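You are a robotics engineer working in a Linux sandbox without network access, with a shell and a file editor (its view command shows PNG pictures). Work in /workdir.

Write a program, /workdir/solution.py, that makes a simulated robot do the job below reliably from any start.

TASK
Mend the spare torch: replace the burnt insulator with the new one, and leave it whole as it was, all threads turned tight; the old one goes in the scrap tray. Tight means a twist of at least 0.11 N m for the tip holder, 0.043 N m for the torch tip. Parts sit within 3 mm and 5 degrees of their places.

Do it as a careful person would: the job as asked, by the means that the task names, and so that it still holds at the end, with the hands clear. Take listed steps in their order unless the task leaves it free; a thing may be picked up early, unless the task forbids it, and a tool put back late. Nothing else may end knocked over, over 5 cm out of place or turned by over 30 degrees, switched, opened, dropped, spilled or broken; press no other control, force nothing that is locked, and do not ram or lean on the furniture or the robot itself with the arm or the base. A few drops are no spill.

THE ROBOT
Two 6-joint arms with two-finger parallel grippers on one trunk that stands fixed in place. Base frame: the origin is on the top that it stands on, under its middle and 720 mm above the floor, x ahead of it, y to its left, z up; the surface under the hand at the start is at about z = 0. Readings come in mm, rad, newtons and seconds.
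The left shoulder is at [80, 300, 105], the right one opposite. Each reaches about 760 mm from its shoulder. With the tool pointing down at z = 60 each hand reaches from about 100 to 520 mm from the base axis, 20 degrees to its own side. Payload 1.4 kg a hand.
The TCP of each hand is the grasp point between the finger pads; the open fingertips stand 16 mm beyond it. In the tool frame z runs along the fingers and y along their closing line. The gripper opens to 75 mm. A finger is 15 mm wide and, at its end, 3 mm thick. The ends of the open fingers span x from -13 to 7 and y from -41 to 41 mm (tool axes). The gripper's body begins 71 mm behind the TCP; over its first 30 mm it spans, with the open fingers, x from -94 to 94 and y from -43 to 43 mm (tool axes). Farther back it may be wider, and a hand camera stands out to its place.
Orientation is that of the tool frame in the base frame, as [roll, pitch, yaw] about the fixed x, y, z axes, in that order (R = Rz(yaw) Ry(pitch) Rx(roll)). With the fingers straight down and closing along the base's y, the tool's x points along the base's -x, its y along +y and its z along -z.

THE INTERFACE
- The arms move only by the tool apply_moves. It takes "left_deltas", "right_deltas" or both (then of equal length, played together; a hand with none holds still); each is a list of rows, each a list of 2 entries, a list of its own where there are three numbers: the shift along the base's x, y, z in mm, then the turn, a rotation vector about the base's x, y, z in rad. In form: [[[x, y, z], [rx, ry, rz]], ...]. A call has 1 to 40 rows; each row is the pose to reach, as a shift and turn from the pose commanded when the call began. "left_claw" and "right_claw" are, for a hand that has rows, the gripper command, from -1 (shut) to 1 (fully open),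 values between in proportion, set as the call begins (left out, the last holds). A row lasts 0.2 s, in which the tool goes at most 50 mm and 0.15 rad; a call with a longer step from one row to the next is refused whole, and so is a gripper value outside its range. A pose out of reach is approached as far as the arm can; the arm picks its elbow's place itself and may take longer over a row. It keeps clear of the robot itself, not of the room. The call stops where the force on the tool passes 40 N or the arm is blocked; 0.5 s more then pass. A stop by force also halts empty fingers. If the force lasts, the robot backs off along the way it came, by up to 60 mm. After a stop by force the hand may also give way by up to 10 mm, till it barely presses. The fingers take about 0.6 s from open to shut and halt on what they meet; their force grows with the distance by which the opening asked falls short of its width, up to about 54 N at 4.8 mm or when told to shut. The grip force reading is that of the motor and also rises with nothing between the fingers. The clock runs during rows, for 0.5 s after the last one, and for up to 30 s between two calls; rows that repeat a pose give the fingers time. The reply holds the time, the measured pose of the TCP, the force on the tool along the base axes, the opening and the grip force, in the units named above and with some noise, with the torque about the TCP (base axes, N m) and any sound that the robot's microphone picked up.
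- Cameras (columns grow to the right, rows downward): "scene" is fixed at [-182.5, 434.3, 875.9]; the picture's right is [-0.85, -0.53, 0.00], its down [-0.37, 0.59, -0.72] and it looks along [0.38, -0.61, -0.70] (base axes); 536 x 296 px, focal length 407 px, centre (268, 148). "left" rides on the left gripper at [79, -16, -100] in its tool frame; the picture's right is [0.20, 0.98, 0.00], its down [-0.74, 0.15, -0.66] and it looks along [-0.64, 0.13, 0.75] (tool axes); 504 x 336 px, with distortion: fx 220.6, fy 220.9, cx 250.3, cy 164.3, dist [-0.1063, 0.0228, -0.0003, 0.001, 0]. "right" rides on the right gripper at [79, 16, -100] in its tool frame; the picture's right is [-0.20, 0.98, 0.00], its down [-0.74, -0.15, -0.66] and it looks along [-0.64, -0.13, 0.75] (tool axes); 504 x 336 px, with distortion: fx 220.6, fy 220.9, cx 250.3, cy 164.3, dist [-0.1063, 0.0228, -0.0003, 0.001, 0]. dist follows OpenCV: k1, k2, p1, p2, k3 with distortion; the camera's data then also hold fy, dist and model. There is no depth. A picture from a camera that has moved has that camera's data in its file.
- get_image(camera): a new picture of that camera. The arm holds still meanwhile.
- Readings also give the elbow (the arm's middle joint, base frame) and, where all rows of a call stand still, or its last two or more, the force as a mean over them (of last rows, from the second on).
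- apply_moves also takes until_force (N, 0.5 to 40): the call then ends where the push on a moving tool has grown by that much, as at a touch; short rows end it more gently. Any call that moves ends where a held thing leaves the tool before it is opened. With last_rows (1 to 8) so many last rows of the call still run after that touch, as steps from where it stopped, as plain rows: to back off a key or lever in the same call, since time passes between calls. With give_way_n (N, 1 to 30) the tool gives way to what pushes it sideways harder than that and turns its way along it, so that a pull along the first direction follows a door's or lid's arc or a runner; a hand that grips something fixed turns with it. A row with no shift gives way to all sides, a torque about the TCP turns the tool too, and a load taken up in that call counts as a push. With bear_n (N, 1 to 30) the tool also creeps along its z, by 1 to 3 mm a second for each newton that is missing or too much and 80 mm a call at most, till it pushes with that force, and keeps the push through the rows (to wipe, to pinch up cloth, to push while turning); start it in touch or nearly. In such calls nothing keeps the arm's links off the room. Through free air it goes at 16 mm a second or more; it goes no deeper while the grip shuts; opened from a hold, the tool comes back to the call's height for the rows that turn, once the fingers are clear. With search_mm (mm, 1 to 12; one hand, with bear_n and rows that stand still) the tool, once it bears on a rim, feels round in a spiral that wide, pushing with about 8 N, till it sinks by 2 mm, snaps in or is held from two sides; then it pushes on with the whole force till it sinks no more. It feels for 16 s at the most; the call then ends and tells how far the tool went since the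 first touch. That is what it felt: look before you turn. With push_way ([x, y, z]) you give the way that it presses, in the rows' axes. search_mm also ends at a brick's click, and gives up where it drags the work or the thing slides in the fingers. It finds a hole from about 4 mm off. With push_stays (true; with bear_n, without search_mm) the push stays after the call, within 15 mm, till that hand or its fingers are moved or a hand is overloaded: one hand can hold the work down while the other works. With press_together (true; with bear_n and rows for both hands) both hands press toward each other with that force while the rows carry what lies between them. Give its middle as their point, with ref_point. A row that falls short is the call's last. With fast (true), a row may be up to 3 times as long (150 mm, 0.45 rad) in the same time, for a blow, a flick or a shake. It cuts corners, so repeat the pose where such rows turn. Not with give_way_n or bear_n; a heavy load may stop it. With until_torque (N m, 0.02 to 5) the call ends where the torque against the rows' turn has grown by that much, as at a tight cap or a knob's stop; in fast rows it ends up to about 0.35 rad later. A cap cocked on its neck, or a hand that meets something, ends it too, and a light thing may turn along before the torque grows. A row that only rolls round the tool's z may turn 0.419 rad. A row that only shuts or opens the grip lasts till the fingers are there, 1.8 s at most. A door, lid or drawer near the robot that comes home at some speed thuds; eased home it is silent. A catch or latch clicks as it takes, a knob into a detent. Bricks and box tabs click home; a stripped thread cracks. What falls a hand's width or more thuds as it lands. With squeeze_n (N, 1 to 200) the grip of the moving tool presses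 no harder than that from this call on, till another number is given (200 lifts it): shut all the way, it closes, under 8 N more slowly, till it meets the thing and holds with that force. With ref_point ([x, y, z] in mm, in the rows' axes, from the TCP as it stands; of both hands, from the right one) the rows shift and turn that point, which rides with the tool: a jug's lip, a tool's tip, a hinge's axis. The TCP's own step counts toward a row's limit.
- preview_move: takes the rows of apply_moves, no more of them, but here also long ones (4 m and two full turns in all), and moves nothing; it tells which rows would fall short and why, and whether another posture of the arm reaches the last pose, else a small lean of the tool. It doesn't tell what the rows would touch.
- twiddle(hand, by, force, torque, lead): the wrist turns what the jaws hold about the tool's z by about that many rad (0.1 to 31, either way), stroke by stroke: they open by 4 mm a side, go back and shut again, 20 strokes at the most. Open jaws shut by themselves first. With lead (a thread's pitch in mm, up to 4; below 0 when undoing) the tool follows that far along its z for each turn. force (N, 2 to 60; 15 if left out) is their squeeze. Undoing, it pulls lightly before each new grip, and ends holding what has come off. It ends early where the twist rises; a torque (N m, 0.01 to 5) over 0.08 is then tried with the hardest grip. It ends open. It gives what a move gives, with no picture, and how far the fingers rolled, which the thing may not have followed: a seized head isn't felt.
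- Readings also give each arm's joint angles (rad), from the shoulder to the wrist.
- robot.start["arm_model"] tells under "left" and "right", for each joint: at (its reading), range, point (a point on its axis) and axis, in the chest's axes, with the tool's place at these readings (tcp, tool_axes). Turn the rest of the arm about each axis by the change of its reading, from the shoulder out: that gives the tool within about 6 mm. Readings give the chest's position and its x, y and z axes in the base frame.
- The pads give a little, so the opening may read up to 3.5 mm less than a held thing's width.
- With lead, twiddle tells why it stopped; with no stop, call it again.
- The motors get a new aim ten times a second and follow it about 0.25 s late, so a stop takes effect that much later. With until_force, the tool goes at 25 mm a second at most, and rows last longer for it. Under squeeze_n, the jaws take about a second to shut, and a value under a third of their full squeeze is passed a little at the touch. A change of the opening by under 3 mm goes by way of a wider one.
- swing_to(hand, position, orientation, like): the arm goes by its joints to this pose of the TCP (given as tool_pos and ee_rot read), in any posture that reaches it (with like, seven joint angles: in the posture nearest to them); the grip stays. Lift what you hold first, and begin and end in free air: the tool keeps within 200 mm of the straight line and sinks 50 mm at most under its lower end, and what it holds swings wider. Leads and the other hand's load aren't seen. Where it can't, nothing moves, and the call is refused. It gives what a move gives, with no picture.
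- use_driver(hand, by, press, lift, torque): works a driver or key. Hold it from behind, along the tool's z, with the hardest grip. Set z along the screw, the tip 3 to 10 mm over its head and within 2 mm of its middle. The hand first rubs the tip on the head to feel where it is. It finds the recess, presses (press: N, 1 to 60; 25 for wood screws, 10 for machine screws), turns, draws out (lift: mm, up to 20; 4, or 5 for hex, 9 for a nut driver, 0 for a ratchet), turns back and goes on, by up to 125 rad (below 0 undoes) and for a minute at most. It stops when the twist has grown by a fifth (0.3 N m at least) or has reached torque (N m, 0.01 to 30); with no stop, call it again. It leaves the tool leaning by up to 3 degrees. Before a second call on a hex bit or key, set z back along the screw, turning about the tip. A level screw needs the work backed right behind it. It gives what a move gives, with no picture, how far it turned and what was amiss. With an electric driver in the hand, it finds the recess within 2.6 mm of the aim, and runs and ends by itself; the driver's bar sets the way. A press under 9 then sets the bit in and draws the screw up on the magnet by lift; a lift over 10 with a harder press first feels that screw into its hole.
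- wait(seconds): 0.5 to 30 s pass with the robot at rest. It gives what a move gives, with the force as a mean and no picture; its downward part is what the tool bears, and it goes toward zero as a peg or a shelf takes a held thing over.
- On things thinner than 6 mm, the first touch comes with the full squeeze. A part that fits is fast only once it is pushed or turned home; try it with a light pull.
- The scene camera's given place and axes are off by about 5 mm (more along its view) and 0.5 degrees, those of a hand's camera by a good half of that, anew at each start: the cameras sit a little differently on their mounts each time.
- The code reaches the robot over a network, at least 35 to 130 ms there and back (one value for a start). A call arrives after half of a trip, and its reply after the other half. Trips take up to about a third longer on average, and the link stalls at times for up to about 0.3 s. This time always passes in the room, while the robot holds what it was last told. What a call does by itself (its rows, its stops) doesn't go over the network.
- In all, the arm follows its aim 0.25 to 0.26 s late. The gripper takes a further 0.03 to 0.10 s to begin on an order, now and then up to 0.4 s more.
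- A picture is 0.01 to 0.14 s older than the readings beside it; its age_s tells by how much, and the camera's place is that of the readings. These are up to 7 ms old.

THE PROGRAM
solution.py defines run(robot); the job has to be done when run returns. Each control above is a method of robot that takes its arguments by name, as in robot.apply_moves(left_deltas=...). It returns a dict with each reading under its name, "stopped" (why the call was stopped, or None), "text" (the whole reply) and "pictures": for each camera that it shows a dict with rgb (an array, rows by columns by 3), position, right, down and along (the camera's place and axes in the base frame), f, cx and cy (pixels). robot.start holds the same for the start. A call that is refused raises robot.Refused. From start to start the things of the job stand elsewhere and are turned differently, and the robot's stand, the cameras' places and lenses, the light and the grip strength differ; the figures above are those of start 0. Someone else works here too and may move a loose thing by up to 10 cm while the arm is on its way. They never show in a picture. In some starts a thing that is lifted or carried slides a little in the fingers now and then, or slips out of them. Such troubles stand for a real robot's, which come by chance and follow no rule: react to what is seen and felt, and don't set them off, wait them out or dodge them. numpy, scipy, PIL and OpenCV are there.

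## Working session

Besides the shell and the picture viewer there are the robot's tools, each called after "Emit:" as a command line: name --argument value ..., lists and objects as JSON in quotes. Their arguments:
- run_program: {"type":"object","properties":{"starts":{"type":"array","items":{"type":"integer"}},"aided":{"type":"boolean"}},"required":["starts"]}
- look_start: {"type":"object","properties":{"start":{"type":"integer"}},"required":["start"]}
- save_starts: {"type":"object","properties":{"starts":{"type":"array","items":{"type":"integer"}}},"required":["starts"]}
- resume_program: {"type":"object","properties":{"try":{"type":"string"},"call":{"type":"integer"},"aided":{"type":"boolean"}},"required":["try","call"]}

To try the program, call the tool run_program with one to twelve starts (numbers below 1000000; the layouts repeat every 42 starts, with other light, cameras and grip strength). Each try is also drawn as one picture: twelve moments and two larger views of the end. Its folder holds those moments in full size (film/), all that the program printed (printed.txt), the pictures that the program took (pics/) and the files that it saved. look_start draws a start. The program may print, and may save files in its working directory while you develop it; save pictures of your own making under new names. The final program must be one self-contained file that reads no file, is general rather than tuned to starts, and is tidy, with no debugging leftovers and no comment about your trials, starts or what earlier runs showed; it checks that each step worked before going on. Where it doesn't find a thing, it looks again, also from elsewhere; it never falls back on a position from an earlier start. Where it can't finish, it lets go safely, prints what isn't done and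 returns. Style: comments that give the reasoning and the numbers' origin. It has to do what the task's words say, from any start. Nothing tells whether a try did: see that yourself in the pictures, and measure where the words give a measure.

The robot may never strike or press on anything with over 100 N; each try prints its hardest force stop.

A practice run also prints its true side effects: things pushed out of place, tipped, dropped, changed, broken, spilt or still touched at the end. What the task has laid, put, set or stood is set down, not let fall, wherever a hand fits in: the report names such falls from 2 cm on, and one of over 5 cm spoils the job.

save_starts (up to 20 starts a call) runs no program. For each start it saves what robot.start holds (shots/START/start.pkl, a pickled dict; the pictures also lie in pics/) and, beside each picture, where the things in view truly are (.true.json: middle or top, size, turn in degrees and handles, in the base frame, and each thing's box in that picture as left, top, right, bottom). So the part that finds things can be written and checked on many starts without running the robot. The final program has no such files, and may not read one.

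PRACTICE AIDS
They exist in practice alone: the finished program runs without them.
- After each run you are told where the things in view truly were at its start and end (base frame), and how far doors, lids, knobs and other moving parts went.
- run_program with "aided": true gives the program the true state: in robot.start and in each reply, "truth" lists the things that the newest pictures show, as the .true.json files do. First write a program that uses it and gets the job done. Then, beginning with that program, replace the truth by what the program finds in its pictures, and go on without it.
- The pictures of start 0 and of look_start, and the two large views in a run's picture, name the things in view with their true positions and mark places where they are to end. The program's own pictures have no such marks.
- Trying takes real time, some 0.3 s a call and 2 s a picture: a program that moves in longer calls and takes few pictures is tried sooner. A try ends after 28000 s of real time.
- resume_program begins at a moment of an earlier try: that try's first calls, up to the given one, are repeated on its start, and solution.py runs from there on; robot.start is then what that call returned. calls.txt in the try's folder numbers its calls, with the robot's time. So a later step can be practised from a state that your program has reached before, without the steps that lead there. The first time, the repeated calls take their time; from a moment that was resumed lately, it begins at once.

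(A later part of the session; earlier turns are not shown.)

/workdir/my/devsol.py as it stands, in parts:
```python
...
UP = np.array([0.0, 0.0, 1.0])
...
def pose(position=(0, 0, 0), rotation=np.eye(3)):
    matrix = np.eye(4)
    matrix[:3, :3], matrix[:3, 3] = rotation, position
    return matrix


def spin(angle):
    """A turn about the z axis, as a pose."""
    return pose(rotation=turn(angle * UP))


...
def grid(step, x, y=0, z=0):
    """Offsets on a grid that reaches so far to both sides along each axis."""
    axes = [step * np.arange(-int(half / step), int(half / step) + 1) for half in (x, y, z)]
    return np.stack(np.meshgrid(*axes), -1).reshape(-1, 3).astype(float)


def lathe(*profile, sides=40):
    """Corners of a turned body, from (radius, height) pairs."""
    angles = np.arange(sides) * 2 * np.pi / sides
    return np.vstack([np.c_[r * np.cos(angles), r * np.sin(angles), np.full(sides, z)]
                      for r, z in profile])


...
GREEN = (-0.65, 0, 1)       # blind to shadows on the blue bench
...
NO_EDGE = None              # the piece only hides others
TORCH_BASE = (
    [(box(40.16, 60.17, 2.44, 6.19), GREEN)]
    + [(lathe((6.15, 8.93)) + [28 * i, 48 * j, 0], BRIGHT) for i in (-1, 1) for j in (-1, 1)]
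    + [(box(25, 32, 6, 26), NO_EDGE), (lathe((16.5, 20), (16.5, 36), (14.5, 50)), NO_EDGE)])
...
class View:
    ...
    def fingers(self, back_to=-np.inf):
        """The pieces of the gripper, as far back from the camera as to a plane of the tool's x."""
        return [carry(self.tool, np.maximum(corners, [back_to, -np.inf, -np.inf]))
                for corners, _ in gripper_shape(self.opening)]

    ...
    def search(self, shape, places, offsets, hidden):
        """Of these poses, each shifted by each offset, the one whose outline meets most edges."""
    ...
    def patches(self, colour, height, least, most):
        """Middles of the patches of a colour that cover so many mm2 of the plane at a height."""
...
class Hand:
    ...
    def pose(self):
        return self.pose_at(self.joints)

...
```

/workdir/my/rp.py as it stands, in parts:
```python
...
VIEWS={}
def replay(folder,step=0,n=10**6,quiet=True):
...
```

```bash
cd /workdir; sed -n 1,370p src/f_job.py
```

```text
# -------------------------------------------------------------------------------------- the job

Plan = namedtuple('Plan', 'score hand hold yaw')

YAW_STEP = 0.13
LEANS = np.arange(0, 0.61, 0.1)
SAG = 2.0                   # so much too low a part reads while the hand bears on it
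SPARE_OPENING = 16.0        # the fingers pass a part 8 mm off on either side


def level(place, height=0.0):
    """A pose set upright at a height."""
    return pose([*place[:2, 3], height]) @ spin(np.arctan2(place[1, 0], place[0, 0]))


def holding(part, lean):
    """Pose of an upright part in the tool frame, when the fingers take it leaning so much."""
    axes = pointing_down(0, lean)
    return inv(pose(part.pinch * UP - axes @ PINCH_POINT, axes))


def tool_for(place, yaw, hold):
    """The tool pose that has a held part upright at a place, with the hand turned to a yaw."""
    return pose(place[:3, 3]) @ spin(yaw) @ inv(hold)


class Job:
    # Bearing and roll of the hand for each picture of a sweep over the bench.  The rolled ones put
    # the camera far to the side, to see behind things.
    SWEEPS = (((-0.5, 0), (0.05, 0), (0.0, 1.0), (0.6, 0), (1.45, -0.9), (1.15, 0)),
              ((0.85, 0), (0.5, 0.9), (0.3, 0), (1.0, -0.8), (1.45, 0)))

    def __init__(self, robot):
        self.hands = Hand(robot, 'right'), Hand(robot, 'left')
        self.hand = self.hands[0]       # the one at work; the other is stowed
        self.nozzle, self.holder, self.diffuser, self.burnt, self.new = parts = torch_parts()
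        self.tip = torch_tip()
        self.bench = Bench(parts, [hand.shoulder for hand in self.hands])

    # Looking.

    def hidden(self, view):
        """What of the hand and its load is in the camera's way."""
        hand = self.hand
        load = [carry(view.tool @ hand.hold, hand.part.corners)] if hand.part else []
        return view.fingers() + load

    def calibrate_camera(self):
        """The camera sits some mm off its given place: find where, from the fingertips in sight."""
        view, shape = self.hand.look(), gripper_shape(self.hand.opening)
        offsets = grid(1.5, 9, 9, 9) @ view.camera[:3, :3].T
        rough = view.search(shape, [view.tool], offsets, [])
        fit = view.fit(shape, rough, rough, [5, 5, 5, 0, 0, 0], [], (3, 2, 2, 1.5, 1.5, 1.5))
        note('mount', (inv(fit.pose) @ view.camera)[:3, 3], fit.share, fit.count)  #DEV
        if fit.share > 0.7:
            self.hand.mount = inv(fit.pose) @ view.camera
        return fit.share > 0.7

    def find_plate(self, view):
        """Fit of the torch's base plate anywhere in a picture."""
        shape = TORCH_BASE + [(lathe((15, 50), (15, 138)), NO_EDGE)]
        best = Fit(None, 0, 0)
        for middle in view.patches(GREEN, 8, 3000, 25000):
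            turns = [pose(middle) @ spin(yaw) for yaw in np.arange(0, np.pi, np.pi / 24)]
            rough = view.search(shape, turns, grid(3, 33, 33), view.fingers())
            fit = view.fit(shape, rough, rough, [8, 8, 8, .07, .07, .07], view.fingers(),
                           (8, 6, 5, 4, 3, 2, 2, 1.5, 1.5))
            note('  plate?', middle, fit.pose[:3, 3], fit.share, fit.count)  #DEV
            if fit.count > 150 and fit.share > max(best.share, 0.65):   # the leaflet's are smaller
                best = fit
        return best

    def observe(self, carve=True):
        """Take a picture, and learn from it where the hand is and what room there is."""
        hand, bench = self.hand, self.bench
        view = hand.look()
        if hand.sightings:
            hidden, about = self.hidden(view) + bench.bodies(), pose(view.tool[:3, 3])
            fit = view.fit(TORCH_BASE, bench.torch, about, [2, 2, 2, .012, .012, .012], hidden)
            if fit.share < 0.65 and fit.count > 120:
                rough = view.search(TORCH_BASE, [bench.torch], grid(2, 16, 16, 4), hidden)
                fit = view.fit(TORCH_BASE, rough, about, [5, 5, 5, .03, .03, .03], hidden,
                               (6, 4, 3, 2, 1.5, 1.5))
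        else:
            fit = self.find_plate(view)
            if fit.pose is not None and bench.torch is None:
                bench.torch = level(fit.pose)
                for part in self.nozzle, self.holder, self.diffuser, self.burnt:
                    part.place = bench.seat(part.seat)
            elif fit.pose is not None and fit.pose[:3, 0] @ bench.torch[:3, 0] < 0:
                fit = fit._replace(pose=fit.pose @ spin(np.pi))     # it looks alike both ways
        view.anchored = fit.share > 0.65 and fit.count > 120
        if view.anchored:
            before = view.tool  #DEV
            view.tool = bench.torch @ inv(fit.pose) @ view.tool
            hand.sighted(view.tool)
            note('  seen', gap(before, view.tool) * [1, 1, 1, 57, 57, 57], fit.share, fit.count, 'at', view.tool[:3, 3] - bench.torch[:3, 3])  #DEV
        else:  #DEV
            note('  seen no plate', fit.share, fit.count)  #DEV
        if carve:
            bench.carve(view)
        return view

    def spot_tray(self, view):
        hidden = self.hidden(view) + self.bench.bodies()
        for middle in view.patches(YELLOW, 14, 2500, 40000):
            turns = [pose(middle) @ spin(yaw) for yaw in np.arange(0, np.pi, np.pi / 18)]
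            rough = view.search(TRAY, turns, grid(4, 44, 44), hidden)
            fit = view.fit(TRAY, rough, rough, [6, 6, 2, 0, 0, .15], hidden, (6, 4, 3, 2.5, 2.5))
            note('tray?', fit.pose[:3, 3] - self.bench.torch[:3, 3], fit.share, fit.count)  #DEV
            if fit.share > 0.5 and fit.count > 50:
                self.bench.tray = level(fit.pose)
                self.bench.forget(carry(self.bench.tray, TRAY[0][0]))
                return True
        return False

    def stands_alone(self, view, part, place):
        """Whether the bench or the tray shows round a part; the leaflet's pictures fail this."""
        points, normals, _ = view.outline(part.shape[:1], place)
        ground = view.bench | view.colours[YELLOW]
        return view.sample(ground, view.project(points) + 4 * normals).mean() > 0.3

    def locate(self, view, part, near, reach, least=0.4):
        """Look for a part standing within reach of a place, and note where it is."""
        hidden = self.hidden(view) + self.bench.bodies(but=part)
        rough = view.search(part.shape, [near], grid(1.5, reach, reach), hidden)
        fit = view.fit(part.shape, rough, rough, [3, 3, 0, 0, 0, 0], hidden, (3, 2, 1.5, 1.5))
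        note('  locate', part.name, fit.pose[:3, 3] - self.bench.torch[:3, 3], fit.share, fit.count)  #DEV
        if fit.share < least or fit.count < 15 or not self.stands_alone(view, part, fit.pose):
            return False
        part.place = fit.pose
        self.bench.forget(carry(part.place, part.corners))
        return True

    def spot(self, view, part):
        """Look for a part anywhere in a picture."""
        if part is self.new:
            return any(self.locate(view, part, pose(middle), 12, 0.55)
                       for middle in view.patches(RED, 8, 100, 1800))
        return False

    def lookout(self, bearing, roll=0.0):
        """Hold the hand high and close to its shoulder, its camera looking out over the bench.

        Angles count toward the other arm.  So near the shoulder the hand is clear of everything.
        """
        hand = self.hand
        bearing, roll = hand.inward * bearing, hand.inward * roll
        place = hand.shoulder + turn(bearing * UP) @ [150, 0, 190]
        hand.follow([hand.joints_near(pose(place, pointing_down(bearing + roll)))])

    def draw_in(self):
        """Bring the hand back to its shoulder, over whatever is in the way."""
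        hand = self.hand
        bearing = np.clip(hand.bearing(hand.pose[:3, 3]), -1.2, 1.2)
        if hand.sightings:
            self.travel(pose(hand.shoulder + turn(bearing * UP) @ [150, 0, 160],
                             pointing_down(bearing)))
        self.lookout(hand.inward * bearing)

    def stow(self):
        self.draw_in()
        self.lookout(-0.6)

    def sweep(self, lookouts):
        """Pictures of the bench.  They are placed last, when the arm's errors are best known."""
        hand, views = self.hand, []
        for bearing, roll in lookouts:
            self.lookout(bearing, roll)
            views.append((self.observe(carve=False), hand.joints))
        if not hand.sightings:
            return []
        for view, joints in views:
            if not view.anchored:
                view.tool = hand.pose_at(joints)
            self.bench.carve(view)
        self.bench.forget(carry(self.bench.torch, TORCH_BASE[0][0]))
        return [view for view, _ in views[::-1]]

    def use(self, hand):
        """Change hands.  At its first use a hand learns its camera's place."""
        if hand is not self.hand:
            self.stow()
            self.hand = hand
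        if not hand.awake:
            for bearing in (-0.6, -1.0, -0.2, 0.4):
                self.lookout(bearing)
                hand.awake = self.calibrate_camera()
                if hand.awake:
                    return
            raise Trouble(f'the {hand.side} camera does not show the fingertips')

    def look_round(self):
        """Pictures from ever more places, with both hands, for as long as they are asked for."""
        for hand in sorted(self.hands, key=lambda hand: hand is not self.hand):
            self.use(hand)
            self.draw_in()
            hand.open_to(FULLY_OPEN)
            for lookouts in self.SWEEPS:
                yield from self.sweep(lookouts)

    def find(self, part):
        if not any(self.spot(view, part) for view in self.look_round()):
            raise Trouble(f'the {part.name} was not found')

    def find_tray(self):
        if not any(self.spot_tray(view) for view in self.look_round()):
            raise Trouble('the scrap tray was not found')

    def survey(self):
        """Find the torch, the tray and the new insulator."""
        for self.hand in self.hands[::-1]:
            self.stow()
        for view in self.look_round():
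            if self.bench.tray is None:
                self.spot_tray(view)
            if self.new.place is None:
                self.spot(view, self.new)
            if self.bench.tray is not None and self.new.place is not None:
                return
        raise Trouble('the torch, the scrap tray or the new insulator was not found')

    def check_hold(self, view):
        """Make sure that the part is still in the fingers, and see how it sits in them."""
        hand, part = self.hand, self.hand.part
        if not hand.grips(part):
            raise Trouble(f'the {part.name} slipped out of the fingers')
        # Between the pads it can only slide along them and turn about their closing line.
        hidden, about = view.fingers(back_to=0), view.tool @ pose(PINCH_POINT)
        place = view.tool @ hand.first_hold
        fit = view.fit(part.shape, place, about, [1, 0, .7, 0, .015, 0], hidden)
        tilted = [about @ pose(rotation=turn([0, tilt, 0])) @ inv(about) @ place
                  for tilt in np.arange(-0.24, 0.25, 0.06)]
        rough = view.search(part.shape, tilted, grid(1, 6, 0, 12) @ view.tool[:3, :3].T, hidden)
        slid = view.fit(part.shape, rough, about, [2, 0, 2, 0, .05, 0], hidden, (3, 2, 1.5, 1.5))
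        note('  held', part.name, gap(hand.first_hold, inv(view.tool) @ fit.pose)[[0, 2, 4]] * [1, 1, 57], fit.share, fit.count, '| slid', gap(hand.first_hold, inv(view.tool) @ slid.pose)[[0, 2, 4]] * [1, 1, 57], slid.share, slid.count, 'opening', hand.opening)  #DEV
        if slid.share > max(fit.share + 0.25, 0.6):
            note('  SLID')  #DEV
            hand.hold = hand.first_hold = inv(view.tool) @ slid.pose
        elif fit.share > 0.5:
            hand.hold = inv(view.tool) @ fit.pose

    def height_on_torch(self, view, part):
        """Height of a part's foot on the torch."""
        hidden = self.hidden(view)
        rough = view.search(part.shape, [self.bench.seat(part.seat + 4)], grid(1, 0, 0, 6), hidden)
        fit = view.fit(part.shape, rough, rough, [.4, .4, 3, 0, 0, 0], hidden, (3, 2, 1.5, 1.5))
        note('  height', part.name, fit.pose[:3, 3] - self.bench.torch[:3, 3], fit.share, fit.count)  #DEV
        return fit.pose[2, 3]

    # Planning.

    def nearest_hand(self, place):
        """The right hand, unless the left one is clearly nearer."""
        right, left = (norm(place[:3, 3] - hand.shoulder) for hand in self.hands)
        return self.hands[int(left < right - 60)]

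    def room(self, part, place):
        """The room for handling a part at a place.  What it sits on there is not in the way."""
        bench, without = self.bench, [part]
        if bench.on_torch(place):
            without += ['stem'] + [other for other in bench.parts if bench.on_torch(other.place)]
        return Room(bench.relief(without))

    def rise(self, part, place):
        """How far a part must go straight up from a place to come clear."""
        if not self.bench.on_torch(place):
            return 30.0
        top = self.holder.seat + self.holder.height if part is self.nozzle else STEM_TOP
        return max(top + 4 - place[2, 3], 0)

    def yaws(self, hand, part, hold, place, room):
        """Yaws at which a hand can have a part at a place and rise from it, with their merit."""
        points, rise, found = gripper_points(part.width + SPARE_OPENING), self.rise(part, place), []
        for swing in YAW_STEP * np.arange(-17, 18):
            yaw = hand.bearing(place[:3, 3]) + swing
            low = tool_for(place, yaw, hold)
            clearance = min(room.clearance(carry(raised(low, height), points))
                            for height in (0, rise / 2, rise))
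            if clearance and all(hand.joints_for(raised(low, height), 0.05) is not None
                                 for height in (0, rise)):
                found.append((clearance - 4 * abs(swing), yaw))
        return found

    def plan(self, part, goal, hands, leans=LEANS):
        """The best way to take a part so that it can also be put at a goal; None if there is none.

        Merit is mm of clearance, less something for a twisted or leaning wrist or a change of hands.
        """
        ends = [(place, self.room(part, place)) for place in (part.place, goal)]
        best = None
        for hand in hands:
            for lean in leans:
                cost = 20 * lean + 5 * (hand is not self.hand)
                if best and best.score >= max(Room.MARGINS) - cost:
                    break
                hold = holding(part, lean)
                there = self.yaws(hand, part, hold, *ends[0])
                back = there and self.yaws(hand, part, hold, *ends[1])
                if back:
                    score = min(max(there)[0], max(back)[0]) - cost
                    if not best or score > best.score:
                        best = Plan(score, hand, hold, max(there)[1])
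        note('plan', part.name, best and (best.hand.side, round(best.score, 1), 'lean', round(np.arctan2(best.hold[0, 2], -best.hold[2, 2]), 2), 'swing', round(best.yaw - best.hand.bearing(part.place[:3, 3]), 2)).__repr__())  #DEV
        return best

    def stroke(self, part):
        """The least and the greatest yaw for turning a part on the torch.

        They are whole sixths of a turn apart, so that each new grip meets the hexagon's flats.
        """
        place = self.bench.seat(part.seat)
        free = [yaw for _, yaw in self.yaws(self.hand, part, holding(part, 0), place,
                                            self.room(part, place))]
        run = max(np.split(free, np.flatnonzero(np.diff(free) > 1.5 * YAW_STEP) + 1), key=len)
        sixths = min((len(run) - 1) * YAW_STEP // (np.pi / 3), 4)
        if sixths < 1:
            raise Trouble(f'there is no room to turn the {part.name}')
        note('stroke', sixths * 60, run.mean() - self.hand.bearing(place[:3, 3]))  #DEV
        return run.mean() - sixths * np.pi / 6, run.mean() + sixths * np.pi / 6

    def parking_place(self, part, hands):
        """A bare spot in easy reach of these hands, well away from all else, to stand a part on."""
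        bench = self.bench
        relief = bench.relief(without=[part])
        to_any, to_tall = (Bench.CELL * cv2.distanceTransform((relief <= height).astype(np.uint8),
                                                              cv2.DIST_L2, 5) for height in (0, 35))
        to_parts = np.min([bench.distance(corners.mean(0)) for corners in bench.bodies(but=part)], 0)
        spacing = 120 if part is self.nozzle else 75    # the hand's body passes over the others
        score = (np.minimum(to_any, 50) + np.minimum(to_tall, 105) + np.minimum(to_parts, spacing)
                 - 0.15 * bench.distance(bench.torch[:3, 3]))
        score[to_any < 30] = -np.inf
        for hand in hands:      # nearer, the camera meets the arm; farther, the hand cannot rise
            radius = bench.distance(hand.shoulder)
            score -= 2 * np.maximum(radius - 330, 0)
            score[(radius < 205) | (radius > 420)] = -np.inf
        if score.max() == -np.inf:
            raise Trouble(f'there is no room to stand the {part.name}')
        spot = np.unravel_index(score.argmax(), score.shape)
        note('park', part.name, bench.cells[spot], to_any[spot], to_tall[spot], to_parts[spot])  #DEV
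        return pose([*bench.cells[spot], 0])

    # Handling.

    def travel(self, target):
        """Go up, across and down to a pose, as low as there is room for."""
        hand = self.hand
        here, points = hand.pose, gripper_points(hand.opening)
        if hand.part:
            points = np.vstack([points, carry(hand.hold, hand.part.corners[::4])])
        # Keep over the low things everywhere, since someone may have moved them.
        room, best = Room(np.maximum(self.bench.relief(), 30)), (0, None, None)
        for height in np.r_[0, np.arange(min(here[2, 3], target[2, 3]) + 10, 235, 15)]:
            ends = [raised(end, max(height - end[2, 3], 0)) for end in (here, target)]
            try:
                first, last = (hand.joints_near(end) for end in ends)
            except Trouble:
                break
            count = int(np.abs(last - first).max() / 0.06) + 1
            across = [first + (last - first) * i / count for i in range(count + 1)]
            clearance = min(room.clearance(carry(hand.pose_at(joints), points)) for joints in across)
            if clearance > best[0]:
                best = clearance, ends, across
            if clearance >= 9:
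                break
        clearance, ends, across = best
        if not clearance:
            raise Trouble(f'the {hand.side} hand has no free way to {target[:3, 3].round()}')
        note('travel', target[:3, 3] - self.bench.torch[:3, 3], 'clear', clearance, 'at', ends[0][2, 3], ends[1][2, 3])  #DEV
        up = hand.line(here, ends[0], 20) + across[:1] * 2
```

```bash
cd /workdir; sed -n 370,720p src/f_job.py; cat src/z_dev.py; cat build.py
```

```text
        up = hand.line(here, ends[0], 20) + across[:1] * 2
        hand.follow(up + across + across[-1:] * 2 + hand.line(ends[1], target, 20))

    def hover(self, part, low):
        """The pose over a grip at which the fingertips are above all that stands there."""
        floor = STEM_TOP if self.bench.on_torch(part.place) else 30
        return raised(low, max(carry(part.place, part.corners)[:, 2].max(), floor) + 28 - low[2, 3])

    def line_up(self, part, yaw, hold):
        """Bring the open fingers round a part, looking again until they are right."""
        hand = self.hand
        for _ in range(6):
            hand.go(tool_for(part.place, yaw, hold))
            view = self.observe()
            if not self.bench.on_torch(part.place) and not self.locate(view, part, part.place, 6):
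                break
            error = gap(hand.pose, tool_for(part.place, yaw, hold))
            note('  off by', error * [1, 1, 1, 57, 57, 57])  #DEV
            if norm(error[:2]) < 2 and abs(error[2]) < 1.5 and norm(error[3:5]) < 0.02:
                return view
        raise Trouble(f'the fingers could not be set round the {part.name}')

    def reach_round(self, part, yaw, hold):
        """Go over a part, make sure that it is still there, and lower the open fingers round it."""
        hand, planned = self.hand, part.place
        hand.open_to(part.width + SPARE_OPENING)
        self.travel(self.hover(part, tool_for(planned, yaw, hold)))
        view = self.observe()
        if not self.bench.on_torch(planned):
            if not self.locate(view, part, planned, 15):
                part.place, part.last_at = None, planned[:3, 3]
                self.spot(view, part)
            if part.place is None or norm(gap(planned, part.place)[:2]) > 10:
                raise Trouble(f'the {part.name} is not where it was')
        hand.go(self.hover(part, tool_for(part.place, yaw, hold)), within=3, tries=1)
        return self.line_up(part, yaw, hold)

    def pinch(self, part, yaw):
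        """Shut the fingers on a part.  Returns its pose in the tool frame."""
        hand = self.hand
        hand.shut(part.squeeze)
        hand.relax()
        note('  shut', hand.opening, hand.reply[hand.side + '_grasp_force'])  #DEV
        if not hand.grips(part):
            raise Trouble(f'the fingers did not get hold of the {part.name}')
        # The pads centre the part between them.
        hold = inv(hand.pose) @ pose(part.place[:3, 3]) @ spin(yaw)
        lean = np.arctan2(-hold[0, 2], -hold[2, 2])
        return pose(hold[:3, 3] * [1, 0, 1], pointing_down(0, lean).T)

    def lift(self, part, hold):
        """Raise a pinched part clear of where it stood."""
        hand = self.hand
        clear = part.place[2, 3] + self.rise(part, part.place) + 4
        hand.part, hand.hold, hand.first_hold, part.place = part, hold, hold, None
        hand.follow(hand.line(hand.pose, raised(hand.pose, clear - self.foot()[2]), 5))
        self.check_hold(self.observe())

    def foot(self):
        """Where the foot of the held part is."""
        return (self.hand.pose @ self.hand.hold)[:3, 3]

    def get_ready(self, hand):
        """Change to a hand, and have it learn from the torch where it truly is."""
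        self.use(hand)
        if not hand.sightings and not any(self.sweep(lookouts) for lookouts in self.SWEEPS):
            raise Trouble(f'the {hand.side} camera does not show the torch')

    def take(self, part, plan):
        note('TAKE', part.name)  #DEV
        self.get_ready(plan.hand)
        self.reach_round(part, plan.yaw, plan.hold)
        self.lift(part, self.pinch(part, plan.yaw))

    def fetch(self, part, goal, hands, leans=LEANS):
        """Take a part, held so that it can be put at a goal; if need be by way of a better spot."""
        if part.place is None:
            self.find(part)
        plan = self.plan(part, goal, hands, leans)
        for hand in [] if plan else self.hands:
            spot = self.parking_place(part, {hand, self.nearest_hand(goal)})
            relay = self.plan(part, spot, [hand])
            if relay:
                self.take(part, relay)
                self.set_down(spot)
                plan = self.plan(part, goal, hands, leans)
                break
        if not plan:
            raise Trouble(f'neither hand has a way to move the {part.name}')
        self.take(part, plan)

    def bring(self, place, yaw=None):
        """Carry the held part to just over a place.  Returns the hand's yaw and a picture there."""
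        hand, part = self.hand, self.hand.part
        if yaw is None:
            yaws = self.yaws(hand, part, hand.hold, place, self.room(part, place))
            if not yaws:
                raise Trouble(f'the {hand.side} hand has no way to put the {part.name} down')
            yaw = max(yaws)[1]
        self.travel(tool_for(raised(place, self.rise(part, place) + 8), yaw, hand.hold))
        view = self.observe()
        self.check_hold(view)
        return yaw, view

    def lower(self, place, yaw):
        """Aim the held part 5 mm below a place: the touch is certain, and the arm presses 4 N.

        Returns the height that its foot got to.
        """
        hand = self.hand
        hand.follow(hand.line(hand.pose, tool_for(raised(place, -5), yaw, hand.hold), 2.5),
                    free=False)
        note('  lowered', self.foot() - place[:3, 3], hand.reply[hand.side + '_contact_force'], hand.reply[hand.side + '_moment'])  #DEV
        return self.foot()[2] + SAG

    def let_go(self, part):
        """Open the fingers and raise them over the part."""
        hand = self.hand
        hand.relax()
        hand.part = None
        hand.open_to(part.width + SPARE_OPENING)
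        hand.go(self.hover(part, hand.pose), tries=1)

    def set_down(self, place, yaw=None):
        """Stand the held part at a place; with a yaw, it has been brought there already."""
        hand, part = self.hand, self.hand.part
        note('SET DOWN', part.name)  #DEV
        if yaw is None:
            yaw, _ = self.bring(place)
        if self.lower(place, yaw) > place[2, 3] + 7:
            self.bench.block(place[:3, 3])
            raise Trouble(f'something is in the way of setting the {part.name} down')
        part.place = pose(self.foot() + SAG * UP)       # away from the torch, touch knows best
        self.let_go(part)
        if not self.locate(self.observe(), part, part.place, 6):
            part.place, part.last_at = None, place[:3, 3]
            raise Trouble(f'the {part.name} does not stand where it was set down')

    def centre(self, height, yaw):
        """Hold the part over the torch's axis, looking again until it is within 1.5 mm of it."""
        hand, place = self.hand, self.bench.seat(height)
        for _ in range(4):
            hand.go(tool_for(place, yaw, hand.hold), within=1.2, tries=2)
            self.check_hold(self.observe())
            note('  off by', gap(hand.pose, tool_for(place, yaw, hand.hold)) * [1, 1, 1, 57, 57, 57])  #DEV
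            if norm(self.foot()[:2] - place[:2, 3]) < 1.5:
                break

    def rock(self, place, yaw, tilt):
        """Roll the held part twice round its foot, like a settling coin, bearing on it lightly.

        The parts fit to 0.3 mm, finer than the arm can aim.  Tilted, a part dips over the edge that
        it rests on, and that edge draws it to the middle.
        """
        hand, rows = self.hand, np.arange(1, 25)
        tilts = tilt * np.minimum(np.minimum(rows, 24 - rows) / 3, 1)
        upright = spin(yaw) @ inv(hand.hold)
        hand.follow([hand.joints_near(pose(place[:3, 3], turn(tilt * turn(angle * UP)[:, 0])) @ upright)
                     for tilt, angle in zip(tilts, rows * np.pi / 6)], free=False)

    def pass_rim(self, rim, seat, yaw):
        """Get the held part's foot past an edge of the torch."""
        hand, bench, inside = self.hand, self.bench, max(rim - 8, seat)
        for attempt in range(8):
            if attempt % 2:
                self.rock(bench.seat(rim - 6), yaw, hand.part.rims[rim])
            else:
                self.centre(rim + 4, yaw)
            if self.lower(bench.seat(max(rim - 5, seat)), yaw) < (rim + inside) / 2:
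                return
        raise Trouble(f'the {hand.part.name} does not go onto the torch')

    def put_on(self, seat, yaw=None):
        """Slip the held part over the torch and lower it to a height.  Returns the height reached."""
        part, place = self.hand.part, self.bench.seat(seat)
        note('PUT ON', part.name)  #DEV
        yaw, _ = self.bring(place, yaw)
        top = seat + self.rise(part, place)
        if top > max(part.rims) + 5:
            self.centre(top, yaw)
        for rim in part.rims:
            self.pass_rim(rim, seat, yaw)
        return self.lower(place, yaw)

    def arc(self, angle, climb=0.0, step=0.11):
        """Joint angles that turn the hand about the torch's axis."""
        axis, here, count = self.bench.seat(0), self.hand.pose, int(abs(angle) / step) + 1
        return [self.hand.joints_near(raised(axis @ spin(angle * i / count) @ inv(axis) @ here,
                                             climb * i / count)) for i in range(1, count + 1)]

    def wind_back(self, part, yaw):
        """Let go of a part on the torch, turn the hand to a yaw and line it up there."""
        hand = self.hand
        hand.relax()
        hand.open_to(part.width + SPARE_OPENING)
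        bearing = hand.bearing(self.bench.torch[:3, 3])
        hand.follow(self.arc(yaw - bearing - wrapped(yaw_of(hand.pose) - bearing)))
        return self.line_up(part, yaw, holding(part, 0))

    def unscrew(self):
        """Turn the tip holder stroke by stroke, until a light pull takes it off its stud."""
        hand, part = self.hand, self.holder
        first, last = self.stroke(part)
        lead = PITCH * (last - first) / (2 * np.pi)
        view = self.reach_round(part, first, holding(part, 0))
        for _ in range(int(2 * (THREAD_START - part.seat) / lead)):
            part.place = self.bench.seat(self.height_on_torch(view, part))
            hold, before = self.pinch(part, first), hand.pose[2, 3]
            # Aiming 2 mm high pulls with 2 N as it turns; the 6 mm after that are the test.
            path = self.arc(last - first, lead + 2)
            end = hand.pose_at(path[-1])
            hand.follow(path + hand.line(end, raised(end, 6), 3), free=False)
            note('  turned', hand.opening, hand.reply[hand.side + '_moment'], hand.reply[hand.side + '_contact_force'], 'rose', hand.pose[2, 3] - before)  #DEV
            if hand.pose[2, 3] - before > lead + 4.5:
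                return self.lift(part, hold)
            view = self.wind_back(part, first)
        raise Trouble('the tip holder does not come off')

    def twist(self, part, angle, torque, step):
        """Turn a pinched part clockwise, bearing on it lightly.  Returns whether it took the torque."""
        hand = self.hand
        path = self.arc(-angle, -PITCH * angle / (2 * np.pi) - 3, step)
        before = hand.pose  #DEV
        stopped = hand.follow(path, free=False, until_torque=torque)
        note('  twisted', gap(before, hand.pose) * [1, 1, 1, 57, 57, 57], hand.opening, hand.reply[hand.side + '_moment'], hand.reply[hand.side + '_contact_force'], stopped)  #DEV
        return stopped is not None

    # The steps.  Each can be begun again after a mishap.

    def lay_aside(self, part):
        hand = self.nearest_hand(self.bench.torch)
        if part.place is None:
            self.find(part)
        if self.bench.on_torch(part.place):
            self.get_ready(hand)
            if part is self.holder:
                self.unscrew()
            else:
                self.fetch(part, self.parking_place(part, [hand]), [hand])
            self.set_down(self.parking_place(part, [self.hand]))

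    def scrap(self):
        bench = self.bench
        self.fetch(self.burnt, raised(bench.tray, TRAY_FLOOR), self.hands)
        planned = bench.tray
        yaw, view = self.bring(raised(planned, TRAY_FLOOR))
        if not self.spot_tray(view):
            bench.tray = None
        if bench.tray is None or norm(gap(planned, bench.tray)[:2]) > 12:
            raise Trouble('the scrap tray is not where it was')
        self.set_down(raised(planned, TRAY_FLOOR), yaw)

    def fit_ring(self, part):
        self.fetch(part, self.bench.seat(part.seat), self.hands)
        if self.put_on(part.seat) > part.seat + 4:
            raise Trouble(f'the {part.name} does not go down to its seat')
        part.place = self.bench.seat(part.seat)
        self.let_go(part)
        self.height_on_torch(self.observe(), part)

    def fit_holder(self):
        part, bench = self.holder, self.bench
        self.fetch(part, bench.seat(THREAD_START), [self.nearest_hand(bench.torch)], leans=[0])
        first, last = self.stroke(part)
        self.put_on(THREAD_START, last)
        part.place, self.hand.part = bench.seat(THREAD_START), None
        self.hand.relax()
        for _ in range(int(2 * (THREAD_START - part.seat) / PITCH * 2 * np.pi / (last - first))):
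            stopped = self.twist(part, last - first, 0.25, 0.11)
            part.place = bench.seat(self.height_on_torch(self.wind_back(part, last), part))
            self.pinch(part, last)
            if stopped and part.place[2, 3] < part.seat + 1 and self.twist(part, 0.5, 0.25, 0.03):
                part.place = bench.seat(part.seat)
                return self.let_go(part)
        raise Trouble('the tip holder does not turn tight')

    def try_tip(self):
        part = self.tip
        part.place = self.bench.seat(part.seat)
        first, last = self.stroke(part)
        yaw = (first + last) / 2 + np.pi / 6
        self.reach_round(part, yaw, holding(part, 0))
        for _ in range(12):
            self.pinch(part, yaw)
            if self.twist(part, np.pi / 3, 0.1, 0.03):
                return self.let_go(part)
            self.wind_back(part, yaw)
        raise Trouble('the torch tip does not turn tight')

    def fit_nozzle(self):
        part, bench = self.nozzle, self.bench
        self.fetch(part, bench.seat(part.seat), [self.nearest_hand(bench.torch)])
        hand = self.hand
        self.put_on(part.seat)
        for force in 14, 5, 5:
            hand.press(force)
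            note('  pressed', self.foot() - bench.torch[:3, 3], hand.reply[hand.side + '_contact_force'], hand.reply[hand.side + '_moment'])  #DEV
            if 'snap' in hand.reply['text']:
                break
        else:
            raise Trouble('the nozzle does not snap on')
        part.place = bench.seat(part.seat)
        self.let_go(part)
        self.height_on_torch(self.observe(), part)

    def steps(self):
        return [('finding the things', self.survey),
                ('taking the nozzle off', lambda: self.lay_aside(self.nozzle)),
                ('taking the tip holder off', lambda: self.lay_aside(self.holder)),
                ('taking the gas diffuser off', lambda: self.lay_aside(self.diffuser)),
                ('scrapping the burnt insulator', self.scrap),
                ('fitting the new insulator', lambda: self.fit_ring(self.new)),
                ('fitting the gas diffuser', lambda: self.fit_ring(self.diffuser)),
                ('screwing the tip holder tight', self.fit_holder),
                ('making sure that the tip is tight', self.try_tip),
                ('fitting the nozzle', self.fit_nozzle),
                ('clearing the hands', self.stow)]

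    def recover(self):
        """After a mishap: get the hand empty and up."""
        hand, part = self.hand, self.hand.part
        if part and not hand.grips(part):
            part.last_at, hand.part = self.foot(), None
        hand.relax()
        if not hand.part:
            hand.open_to(45)
        hand.go(raised(hand.pose, max(170 - hand.pose[2, 3], 0)), tries=1)
        self.observe()  #DEV
        if hand.part:
            self.set_down(self.parking_place(part, [hand]))


def run(robot):
    job = Job(robot)
    steps = job.steps()
    first = resume(job)  #DEV
    for index, (name, step) in enumerate(steps):
        if index < first: continue  #DEV
        checkpoint(job, index, name)  #DEV
        for _ in range(3):
            try:
                step()
                break
            except Trouble as trouble:
                print(f'Trouble in {name}: {trouble}.')
                job.recover()
        else:
            print('Not done:', ', '.join(name for name, _ in steps[index:]))
            return
    print('The torch is mended.')


# ---- development harness
import pickle, traceback, os, json, copy, time
np.set_printoptions(linewidth=200, precision=2, suppress=True)
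DEV = None
def note(*a):
    print(f'[{len(DEV.log):4d}]', *[f'{x:.2f}' if isinstance(x, (float, np.floating)) else (np.array(x) if isinstance(x, tuple) else x) for x in a], flush=True)
def extra(r):
    return [l for l in r['text'].split('\n') if not l.startswith(('left_', 'right_', 'chest', 'clock', 'truth')) and 'allow a turn' not in l]
def pack(r):
    r = dict(r)
    if r.get('pictures'):
        r['pictures'] = {k: {**p, 'rgb': cv2.imencode('.png', np.asarray(p['rgb']))[1]} for k, p in r['pictures'].items()}
    return r
def unpack(r):
    r = dict(r)
    if r.get('pictures'):
        r['pictures'] = {k: {**p, 'rgb': cv2.imdecode(p['rgb'], 1)} for k, p in r['pictures'].items()}
    return r
class EndOfLog(BaseException): pass
def checkpoint(job, index, name):
    note('STEP', index, name, 'cpu', time.process_time())
    parts = list(job.bench.parts)
    hands = [{k: (parts.index(v) if isinstance(v, Part) else v) for k, v in h.__dict__.items() if k not in ('robot', 'chain', 'reply')} for h in job.hands]
    DEV.states[index] = copy.deepcopy(dict(call=len(DEV.log), hands=hands, hand=job.hands.index(job.hand), parts=[{k: getattr(p, k) for k in ('place', 'last_at')} for p in parts],
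        bench={k: v for k, v in job.bench.__dict__.items() if k not in ('parts', 'cells')}))
def resume(job):
    if DEV.step is None: return 0
    s = copy.deepcopy(DEV.states[DEV.step])
    for h, d in zip(job.hands, s['hands']):
        h.__dict__.update(d); h.__dict__.pop('lag', 0); h.part = None if h.part is None else job.bench.parts[h.part]
    job.hand = job.hands[s['hand']]
    for p, d in zip(job.bench.parts, s['parts']): p.__dict__.update(d)
    job.bench.__dict__.update(s['bench'])
    return DEV.step
class Dev:
    """replay = (folder, step, calls): state from that step's checkpoint, logged replies up to that call, then the robot"""
    def __init__(s, robot, replay=None):
        s._r = robot; s.log = []; s.old = []; s.states = {}; s.step = None
        s.Refused = robot.Refused if robot else type('Refused', (Exception,), {})
        if replay:
            start, old, s.states = pickle.load(open(f'/workdir/{replay[0]}/log.pkl', 'rb'))
            s.step = replay[1]; first = s.states[s.step]['call']
            s.start, s.old, s.log = unpack(start), old[:max(replay[2], first)], old[:first]
        else: s.start = robot.start
    def __getattr__(s, n):
        def g(**k):
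            if len(s.log) < len(s.old):
                name, _, r = s.old[len(s.log)]
                if name != n: raise EndOfLog(f'replay differs at {len(s.log)}: {name} / {n}')
                r = unpack(r)
            elif s._r is None: raise EndOfLog('end of log')
            else: r = getattr(s._r, n)(**k)
            s.log.append((n, k, pack(r)))
            if n == 'get_image' and r.get('truth'):
                print('         truth', '; '.join(f"{t['name']} {t['centre']}" + (f" tilt {t['tilt']}" if t.get('tilt') else '') for t in r['truth'] if 'centre' in t and t['name'] not in ('leaflet',)))
            if 'heard' in r.get('text', ''): print(f'[{len(s.log):4d}]', [l for l in extra(r) if 'heard' in l])
            return r
        return g
_run = run
def run(robot, replay=None):
    global DEV
    DEV = Dev(robot, replay or REPLAY)
    try: _run(DEV)
    except EndOfLog as e: print(e)
    except Exception: print(traceback.format_exc())
    finally:
        if robot: pickle.dump((pack(DEV.start), DEV.log, DEV.states), open('log.pkl', 'wb'))
import sys,glob,re,pickle,os
# build.py final [out] | dev [run folder, step [, calls]] | off
mode=sys.argv[1]
src=''.join(open(f).read() for f in sorted(glob.glob('/workdir/src/[a-y]_*.py')))
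if mode=='final':
    src=''.join(l for l in src.splitlines(True) if not l.rstrip().endswith('#DEV'))
    out=sys.argv[2] if len(sys.argv)>2 else '/workdir/solution.py'
else:
    replay=None
    if len(sys.argv)>3:
        replay=(sys.argv[2],int(sys.argv[3]),int(sys.argv[4]) if len(sys.argv)>4 else 0)
        print('resume at call',max(replay[2],pickle.load(open(replay[0]+'/log.pkl','rb'))[2][replay[1]]['call']))
    src+=open('/workdir/src/z_dev.py').read()+'REPLAY = %r\n'%(replay,)
    if os.environ.get('EXP'): src+=open(os.environ['EXP']).read()
    open('/workdir/my/devsol.py','w').write(src)
    out='/workdir/solution.py' if mode=='dev' else None
if out: open(out,'w').write(src)
compile(src,'s','exec'); print(len(src.splitlines()),'lines')
```

```bash
cd /workdir; cat my/rp.py; cat my/pr.sh; ls runs | tail -20; grep -h "seen " runs/026_start16/printed.txt | grep -v "no plate" | awk '{for(i=1;i<=NF;i++) if($i=="at") print $(i-2), $(i-1)}' | sort -n | awk '{printf "%s/%s ", $1,$2}'; echo; grep -h "seen\|plate?" runs/026_start39/printed.txt | tail -32
```

```text
"""offline replay: from rp import *; job=replay('runs/014_start5',22)"""
import sys,io,contextlib; sys.path.insert(0,'/workdir/my')
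import devsol
from devsol import *
VIEWS={}
def replay(folder,step=0,n=10**6,quiet=True):
    jobs=[]; init=Job.__init__; look=Hand.look
    def i2(s,r): init(s,r); jobs.append(s)
    def l2(s):
        v=look(s); VIEWS[len(devsol.DEV.log)]=v
        for k in sorted(VIEWS)[:-40]: del VIEWS[k]
        return v
    Job.__init__=i2; Hand.look=l2; VIEWS.clear()
    with contextlib.redirect_stdout(io.StringIO()) if quiet else contextlib.nullcontext(): devsol.run(None,(folder,step,n))
    Job.__init__=init; Hand.look=look
    return jobs[0]
def relief(job,pts=None):
    im=cv2.applyColorMap(np.clip(np.sqrt(job.bench.relief())*13,0,255).astype(np.uint8),cv2.COLORMAP_TURBO)
    if pts is not None:
        c=np.rint((pts[:,:2]-Bench.CORNER)/Bench.CELL).astype(int); im[np.clip(c[:,0],0,239),np.clip(c[:,1],0,379)]=255
    return im[::-1,::-1].repeat(2,0).repeat(2,1)
def shot(v,box=None,sc=4,label='',which=None,gain=1.0):
    im=np.clip(v.image*gain,0,255).astype(np.uint8)[...,::-1]
    D=v.drawn if which is None else [v.drawn[i] for i in which]
    if box is None: box=(190,60,400,260)
    x0,y0,x1,y1=box; im=cv2.resize(im[y0:y1,x0:x1],None,fx=sc,fy=sc,interpolation=cv2.INTER_CUBIC)
    for uv,met in D:
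        for p,m in zip(uv,met):
            q=((p-[x0,y0]+.5)*sc).astype(int); cv2.circle(im,(int(q[0]),int(q[1])),1 if sc>3 else 0,(0,255,0) if m else (0,0,255),-1)
    im=im[::-1,::-1].copy(); cv2.putText(im,str(label),(4,16),0,.55,(0,255,255)); return im
def tile(ims,cols,out='/workdir/my/m.png'):
    h=max(i.shape[0] for i in ims); w=max(i.shape[1] for i in ims)
    ims=[cv2.copyMakeBorder(np.ascontiguousarray(i),0,h-i.shape[0],0,w-i.shape[1],0) for i in ims]
    while len(ims)%cols: ims.append(ims[0]*0)
    cv2.imwrite(out,np.vstack([np.hstack(ims[i:i+cols]) for i in range(0,len(ims),cols)]))
if __name__=='__main__':
    replay(sys.argv[1],int(sys.argv[2]),int(sys.argv[3]) if len(sys.argv)>3 else 10**6,quiet=False)
#!/bin/bash
grep -vE "^ +truth|  seen|  go |plate\?" runs/$1/printed.txt | sed 's/np.float64//g' | cut -c1-${2:-200}
012_start9
013_start5
014_start5
015_start5
016_start5
017_start5
018_start5
019_start5
020_start0
020_start5
020_start9
021_start5
022_start5
023_start5
024_start5
025_start5
026_start1
026_start16
026_start39
026_start9
0.96/277 0.97/432 0.98/127 0.98/167 0.98/182 0.98/195 0.98/196 0.98/210 0.98/212 0.98/253 0.98/359 0.98/361 0.98/363 0.98/368 0.98/376 0.99/205 0.99/207 0.99/207 0.99/208 0.99/235 0.99/238 0.99/240 0.99/246 0.99/274 0.99/281 0.99/303 0.99/310 0.99/332 0.99/333 0.99/335 0.99/353 0.99/356 0.99/357 0.99/359 0.99/363 0.99/365 0.99/365 0.99/366 0.99/371 0.99/377 0.99/378 0.99/378 0.99/382 0.99/383 0.99/392 1.00/227 1.00/246 1.00/251 1.00/254 1.00/304 1.00/329 1.00/330 1.00/330 1.00/331 1.00/336 1.00/339 1.00/340 1.00/344 1.00/352 1.00/369 
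[  25]   seen [ 1.01 -0.59  0.21 -0.33 -0.13 -0.29] 0.99 367 at [-0.41 -1.64 83.15]
[  29]   seen [-0.4   0.85 -0.36  0.29 -0.01  0.25] 0.99 231 at [  0.35  -1.63 177.08]
[  31]   seen [-0.39 -1.13 -0.61 -0.26  0.06 -0.18] 0.99 339 at [115.91 -33.42  67.97]
[  36]   seen [-0.16  0.53 -0.19  0.13  0.07  0.11] 0.99 289 at [113.74 -35.24 116.69]
[  40]   seen [ 0.52 -0.    0.61 -0.1  -0.71 -0.12] 1.00 304 at [ -0.21  -0.89 166.09]
[  42]   seen [-0.82 -0.59  0.37  0.01 -0.32  0.18] 0.99 355 at [ -0.95  -0.65 114.19]
[  52]   seen [-0.62  0.13 -0.4   0.   -0.07  0.06] 0.97 356 at [ -0.48   0.27 113.06]
[  62]   seen [-0.35 -0.11  0.05 -0.06 -0.18  0.02] 0.97 359 at [ -0.04   0.59 113.94]
[  72]   seen [ 0.21  0.37  0.19 -0.   -0.19 -0.03] 0.98 356 at [ -0.13   0.93 114.2 ]
[  82]   seen [-0.33 -0.19 -0.08 -0.02  0.09  0.03] 0.97 357 at [  0.15   0.   115.49]
[  88]   seen [ 0.65  0.92 -0.67 -0.24  0.93 -0.13] 0.98 381 at [  0.68   1.64 128.74]
[  91]   seen no plate 0.93 44
[  96]   seen no plate 0.97 58
[  99]   seen [ 1.68 -0.85  0.02  0.63 -0.05 -0.31] 0.99 338 at [  0.4   -0.44 128.17]
[ 101]   seen [ 0.01 -0.23  0.44 -0.15  0.34  0.13] 1.00 363 at [ 0.15 -0.7  95.57]
[ 105]   seen [ 0.6   0.73 -0.92  0.07  0.01  0.01] 0.99 329 at [  0.67   0.08 128.74]
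[ 107]   seen no plate 0.92 53
[ 112]   seen no plate 0.94 54
[ 115]   seen [-0.91  0.06  0.96 -0.29  0.07  0.35] 0.99 308 at [ -0.68  -1.18 129.22]
[ 117]   seen [-0.09 -0.63  0.22 -0.08  0.17 -0.03] 1.00 380 at [-0.58 -2.29 82.08]
[ 121]   seen [-0.1   0.69 -0.3  -0.05 -0.   -0.07] 1.00 313 at [ -0.1   -1.85 126.54]
[ 123]   seen no plate 0.00 0
[ 128]   seen no plate 0.00 0
[ 139]   seen no plate 0 0
[ 141]   seen no plate 0 0
[ 143]   plate? [140.96 -70.94   0.  ] [143.54 -72.91   2.78] 0.70 60
[ 143]   seen no plate 0 0
[ 145]   plate? [145.45 -72.01   0.  ] [148.73 -91.53 -12.49] 0.71 195
[ 145]   seen [-14.22  -8.4    5.82  -1.4   -2.25   3.09] 0.71 195 at [ 11.16 312.37 195.02]
[ 147]   seen no plate 0.68 96
[ 149]   seen no plate 0.74 70
[ 152]   seen no plate 0.51 443
```

```bash
cd /workdir; python build.py off; cat > my/t1.py <<'EOF'
import sys; sys.path.insert(0,'/workdir/my')
from rp import *
import time
job=replay('runs/026_start39',5,153)
print(sorted(VIEWS))
shape = TORCH_BASE + [(lathe((15, 50), (15, 138)), NO_EDGE)]
for k in (143,145,147,149,152):
    view=VIEWS[k]
    for h in (0,-15,15,-30,30):
        for middle in view.patches(GREEN, 8+h, 3000, 25000):
            t=time.time()
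            turns = [pose(middle+h*UP) @ spin(yaw) for yaw in np.arange(0, np.pi, np.pi / 24)]
            rough = view.search(shape, turns, grid(3, 33, 33), view.fingers())
            fit = view.fit(shape, rough, rough, [8, 8, 8, .07, .07, .07], view.fingers(),(8, 6, 5, 4, 3, 2, 2, 1.5, 1.5))
            print(k,h,middle,rough[:3,3],fit.pose[:3,3],round(fit.share,2),fit.count,round(time.time()-t,2))
print(job.bench.torch)
EOF
python my/t1.py
```

```text
1517 lines
[133, 135, 137, 139, 141, 143, 145, 147, 149, 152]
143 0 [155.62 -97.48   0.  ] [155.62 -94.48   0.  ] [156.79 -96.23   2.54] 0.71 58 0.29
143 -15 [ 158.23 -122.57    0.  ] [ 155.23 -116.57  -15.  ] [ 157.15 -118.15  -12.7 ] 0.72 58 0.26
143 15 [153.   -72.39   0.  ] [153.   -72.39  15.  ] [156.42 -74.29  17.79] 0.7 60 0.29
143 -30 [ 160.84 -147.66    0.  ] [ 154.84 -138.66  -30.  ] [ 157.53 -140.05  -27.93] 0.72 58 0.25
143 30 [150.39 -47.3    0.  ] [153.39 -62.3   30.  ] [156.15 -60.84  28.72] 0.68 60 0.31
145 0 [ 157.9 -102.1    0. ] [ 157.9 -108.1    0. ] [ 159.23 -106.63   -0.44] 0.72 195 0.37
145 -15 [ 162.5  -121.63    0.  ] [ 162.5  -115.63  -15.  ] [ 159.34 -107.23   -0.89] 0.73 194 0.35
145 15 [153.29 -82.57   0.  ] [156.29 -91.57  15.  ] [ 159.09 -105.86    0.16] 0.71 195 0.38
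145 -30 [ 167.11 -141.16    0.  ] [ 173.11 -141.16  -30.  ] [ 159.57 -108.46   -1.8 ] 0.73 194 0.32
145 30 [148.68 -63.03   0.  ] [142.68 -75.03  30.  ] [144.75 -72.75  31.07] 0.44 223 0.39
147 0 [ 549.48 -234.11    0.  ] [ 540.48 -231.11    0.  ] [ 543.12 -226.89    1.11] 0.46 50 0.13
147 0 [ 153.54 -110.86    0.  ] [ 159.54 -104.86    0.  ] [ 161.92 -106.46    2.02] 0.68 96 0.25
147 -15 [ 580.27 -258.61    0.  ] [ 547.27 -231.61  -15.  ] [ 544.37 -234.61  -14.56] 0.39 56 0.12
147 -15 [ 162.14 -128.44    0.  ] [ 171.14 -116.44  -15.  ] [ 166.23 -117.9    -8.32] 0.66 93 0.23
147 15 [ 518.68 -209.62    0.  ] [ 518.68 -209.62   15.  ] [ 515.99 -208.31   15.28] 0.59 51 0.13
147 15 [144.94 -93.27   0.  ] [153.94 -93.27  15.  ] [ 160.17 -102.06    5.84] 0.65 97 0.25
147 -30 [ 611.07 -283.1     0.  ] [ 590.07 -256.1   -30.  ] [ 589.95 -255.35  -30.31] 0.43 51 0.12
147 -30 [ 170.75 -146.02    0.  ] [ 179.75 -131.02  -30.  ] [ 175.85 -135.32  -29.52] 0.66 83 0.21
147 30 [ 487.88 -185.13    0.  ] [ 469.88 -179.13   30.  ] [ 473.63 -179.83   26.99] 0.61 62 0.13
147 30 [136.33 -75.69   0.  ] [151.33 -84.69  30.  ] [149.99 -82.76  28.61] 0.54 111 0.26
149 0 [ 540.03 -247.73    0.  ] [ 513.03 -217.73    0.  ] [ 514.03 -215.76   -1.5 ] 0.51 39 0.12
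149 0 [174.91 -88.83   0.  ] [ 162.91 -109.83    0.  ] [ 166.56 -107.47   -0.63] 0.73 70 0.21
149 -15 [ 567.56 -276.19    0.  ] [ 534.56 -243.19  -15.  ] [ 535.81 -241.59  -16.34] 0.64 39 0.12
149 -15 [ 181.34 -108.11    0.  ] [ 175.34 -117.11  -15.  ] [ 173.62 -118.52  -14.41] 0.71 69 0.21
149 15 [ 512.51 -219.26    0.  ] [ 488.51 -192.26   15.  ] [ 490.04 -190.45   14.16] 0.54 35 0.13
149 15 [168.48 -69.55   0.  ] [156.48 -93.55  15.  ] [158.55 -91.33  13.97] 0.74 69 0.23
149 -30 [ 595.09 -304.66    0.  ] [ 565.09 -274.66  -30.  ] [ 563.05 -273.85  -33.31] 0.53 36 0.12
149 -30 [ 187.76 -127.39    0.  ] [ 178.76 -133.39  -30.  ] [ 180.81 -135.28  -26.98] 0.68 72 0.2
149 30 [ 484.98 -190.8     0.  ] [ 466.98 -166.8    30.  ] [ 468.65 -164.02   27.96] 0.53 38 0.14
149 30 [162.06 -50.27   0.  ] [147.06 -74.27  30.  ] [149.58 -73.02  30.4 ] 0.73 70 0.25
152 0 [ 172.25 -116.15    0.  ] [ 169.25 -113.15    0.  ] [ 161.57 -111.88    9.45] 0.61 444 0.74
152 -15 [ 184.5  -125.26    0.  ] [ 175.5  -116.26  -15.  ] [ 170.56 -114.29   -5.53] 0.5 435 0.65
152 15 [ 160.01 -107.04    0.  ] [ 160.01 -110.04   15.  ] [ 164.58 -111.06   11.07] 0.92 412 0.81
152 -30 [ 196.74 -134.37    0.  ] [ 184.74 -152.37  -30.  ] [ 188.52 -161.06  -35.83] 0.4 294 0.61
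152 30 [147.76 -97.94   0.  ] [ 153.76 -106.94   30.  ] [ 161.55 -110.06   17.58] 0.58 385 0.82
[[   1.     -0.01    0.    159.13]
 [   0.01    1.      0.   -106.08]
 [   0.      0.      1.      0.  ]
 [   0.      0.      0.      1.  ]]
```

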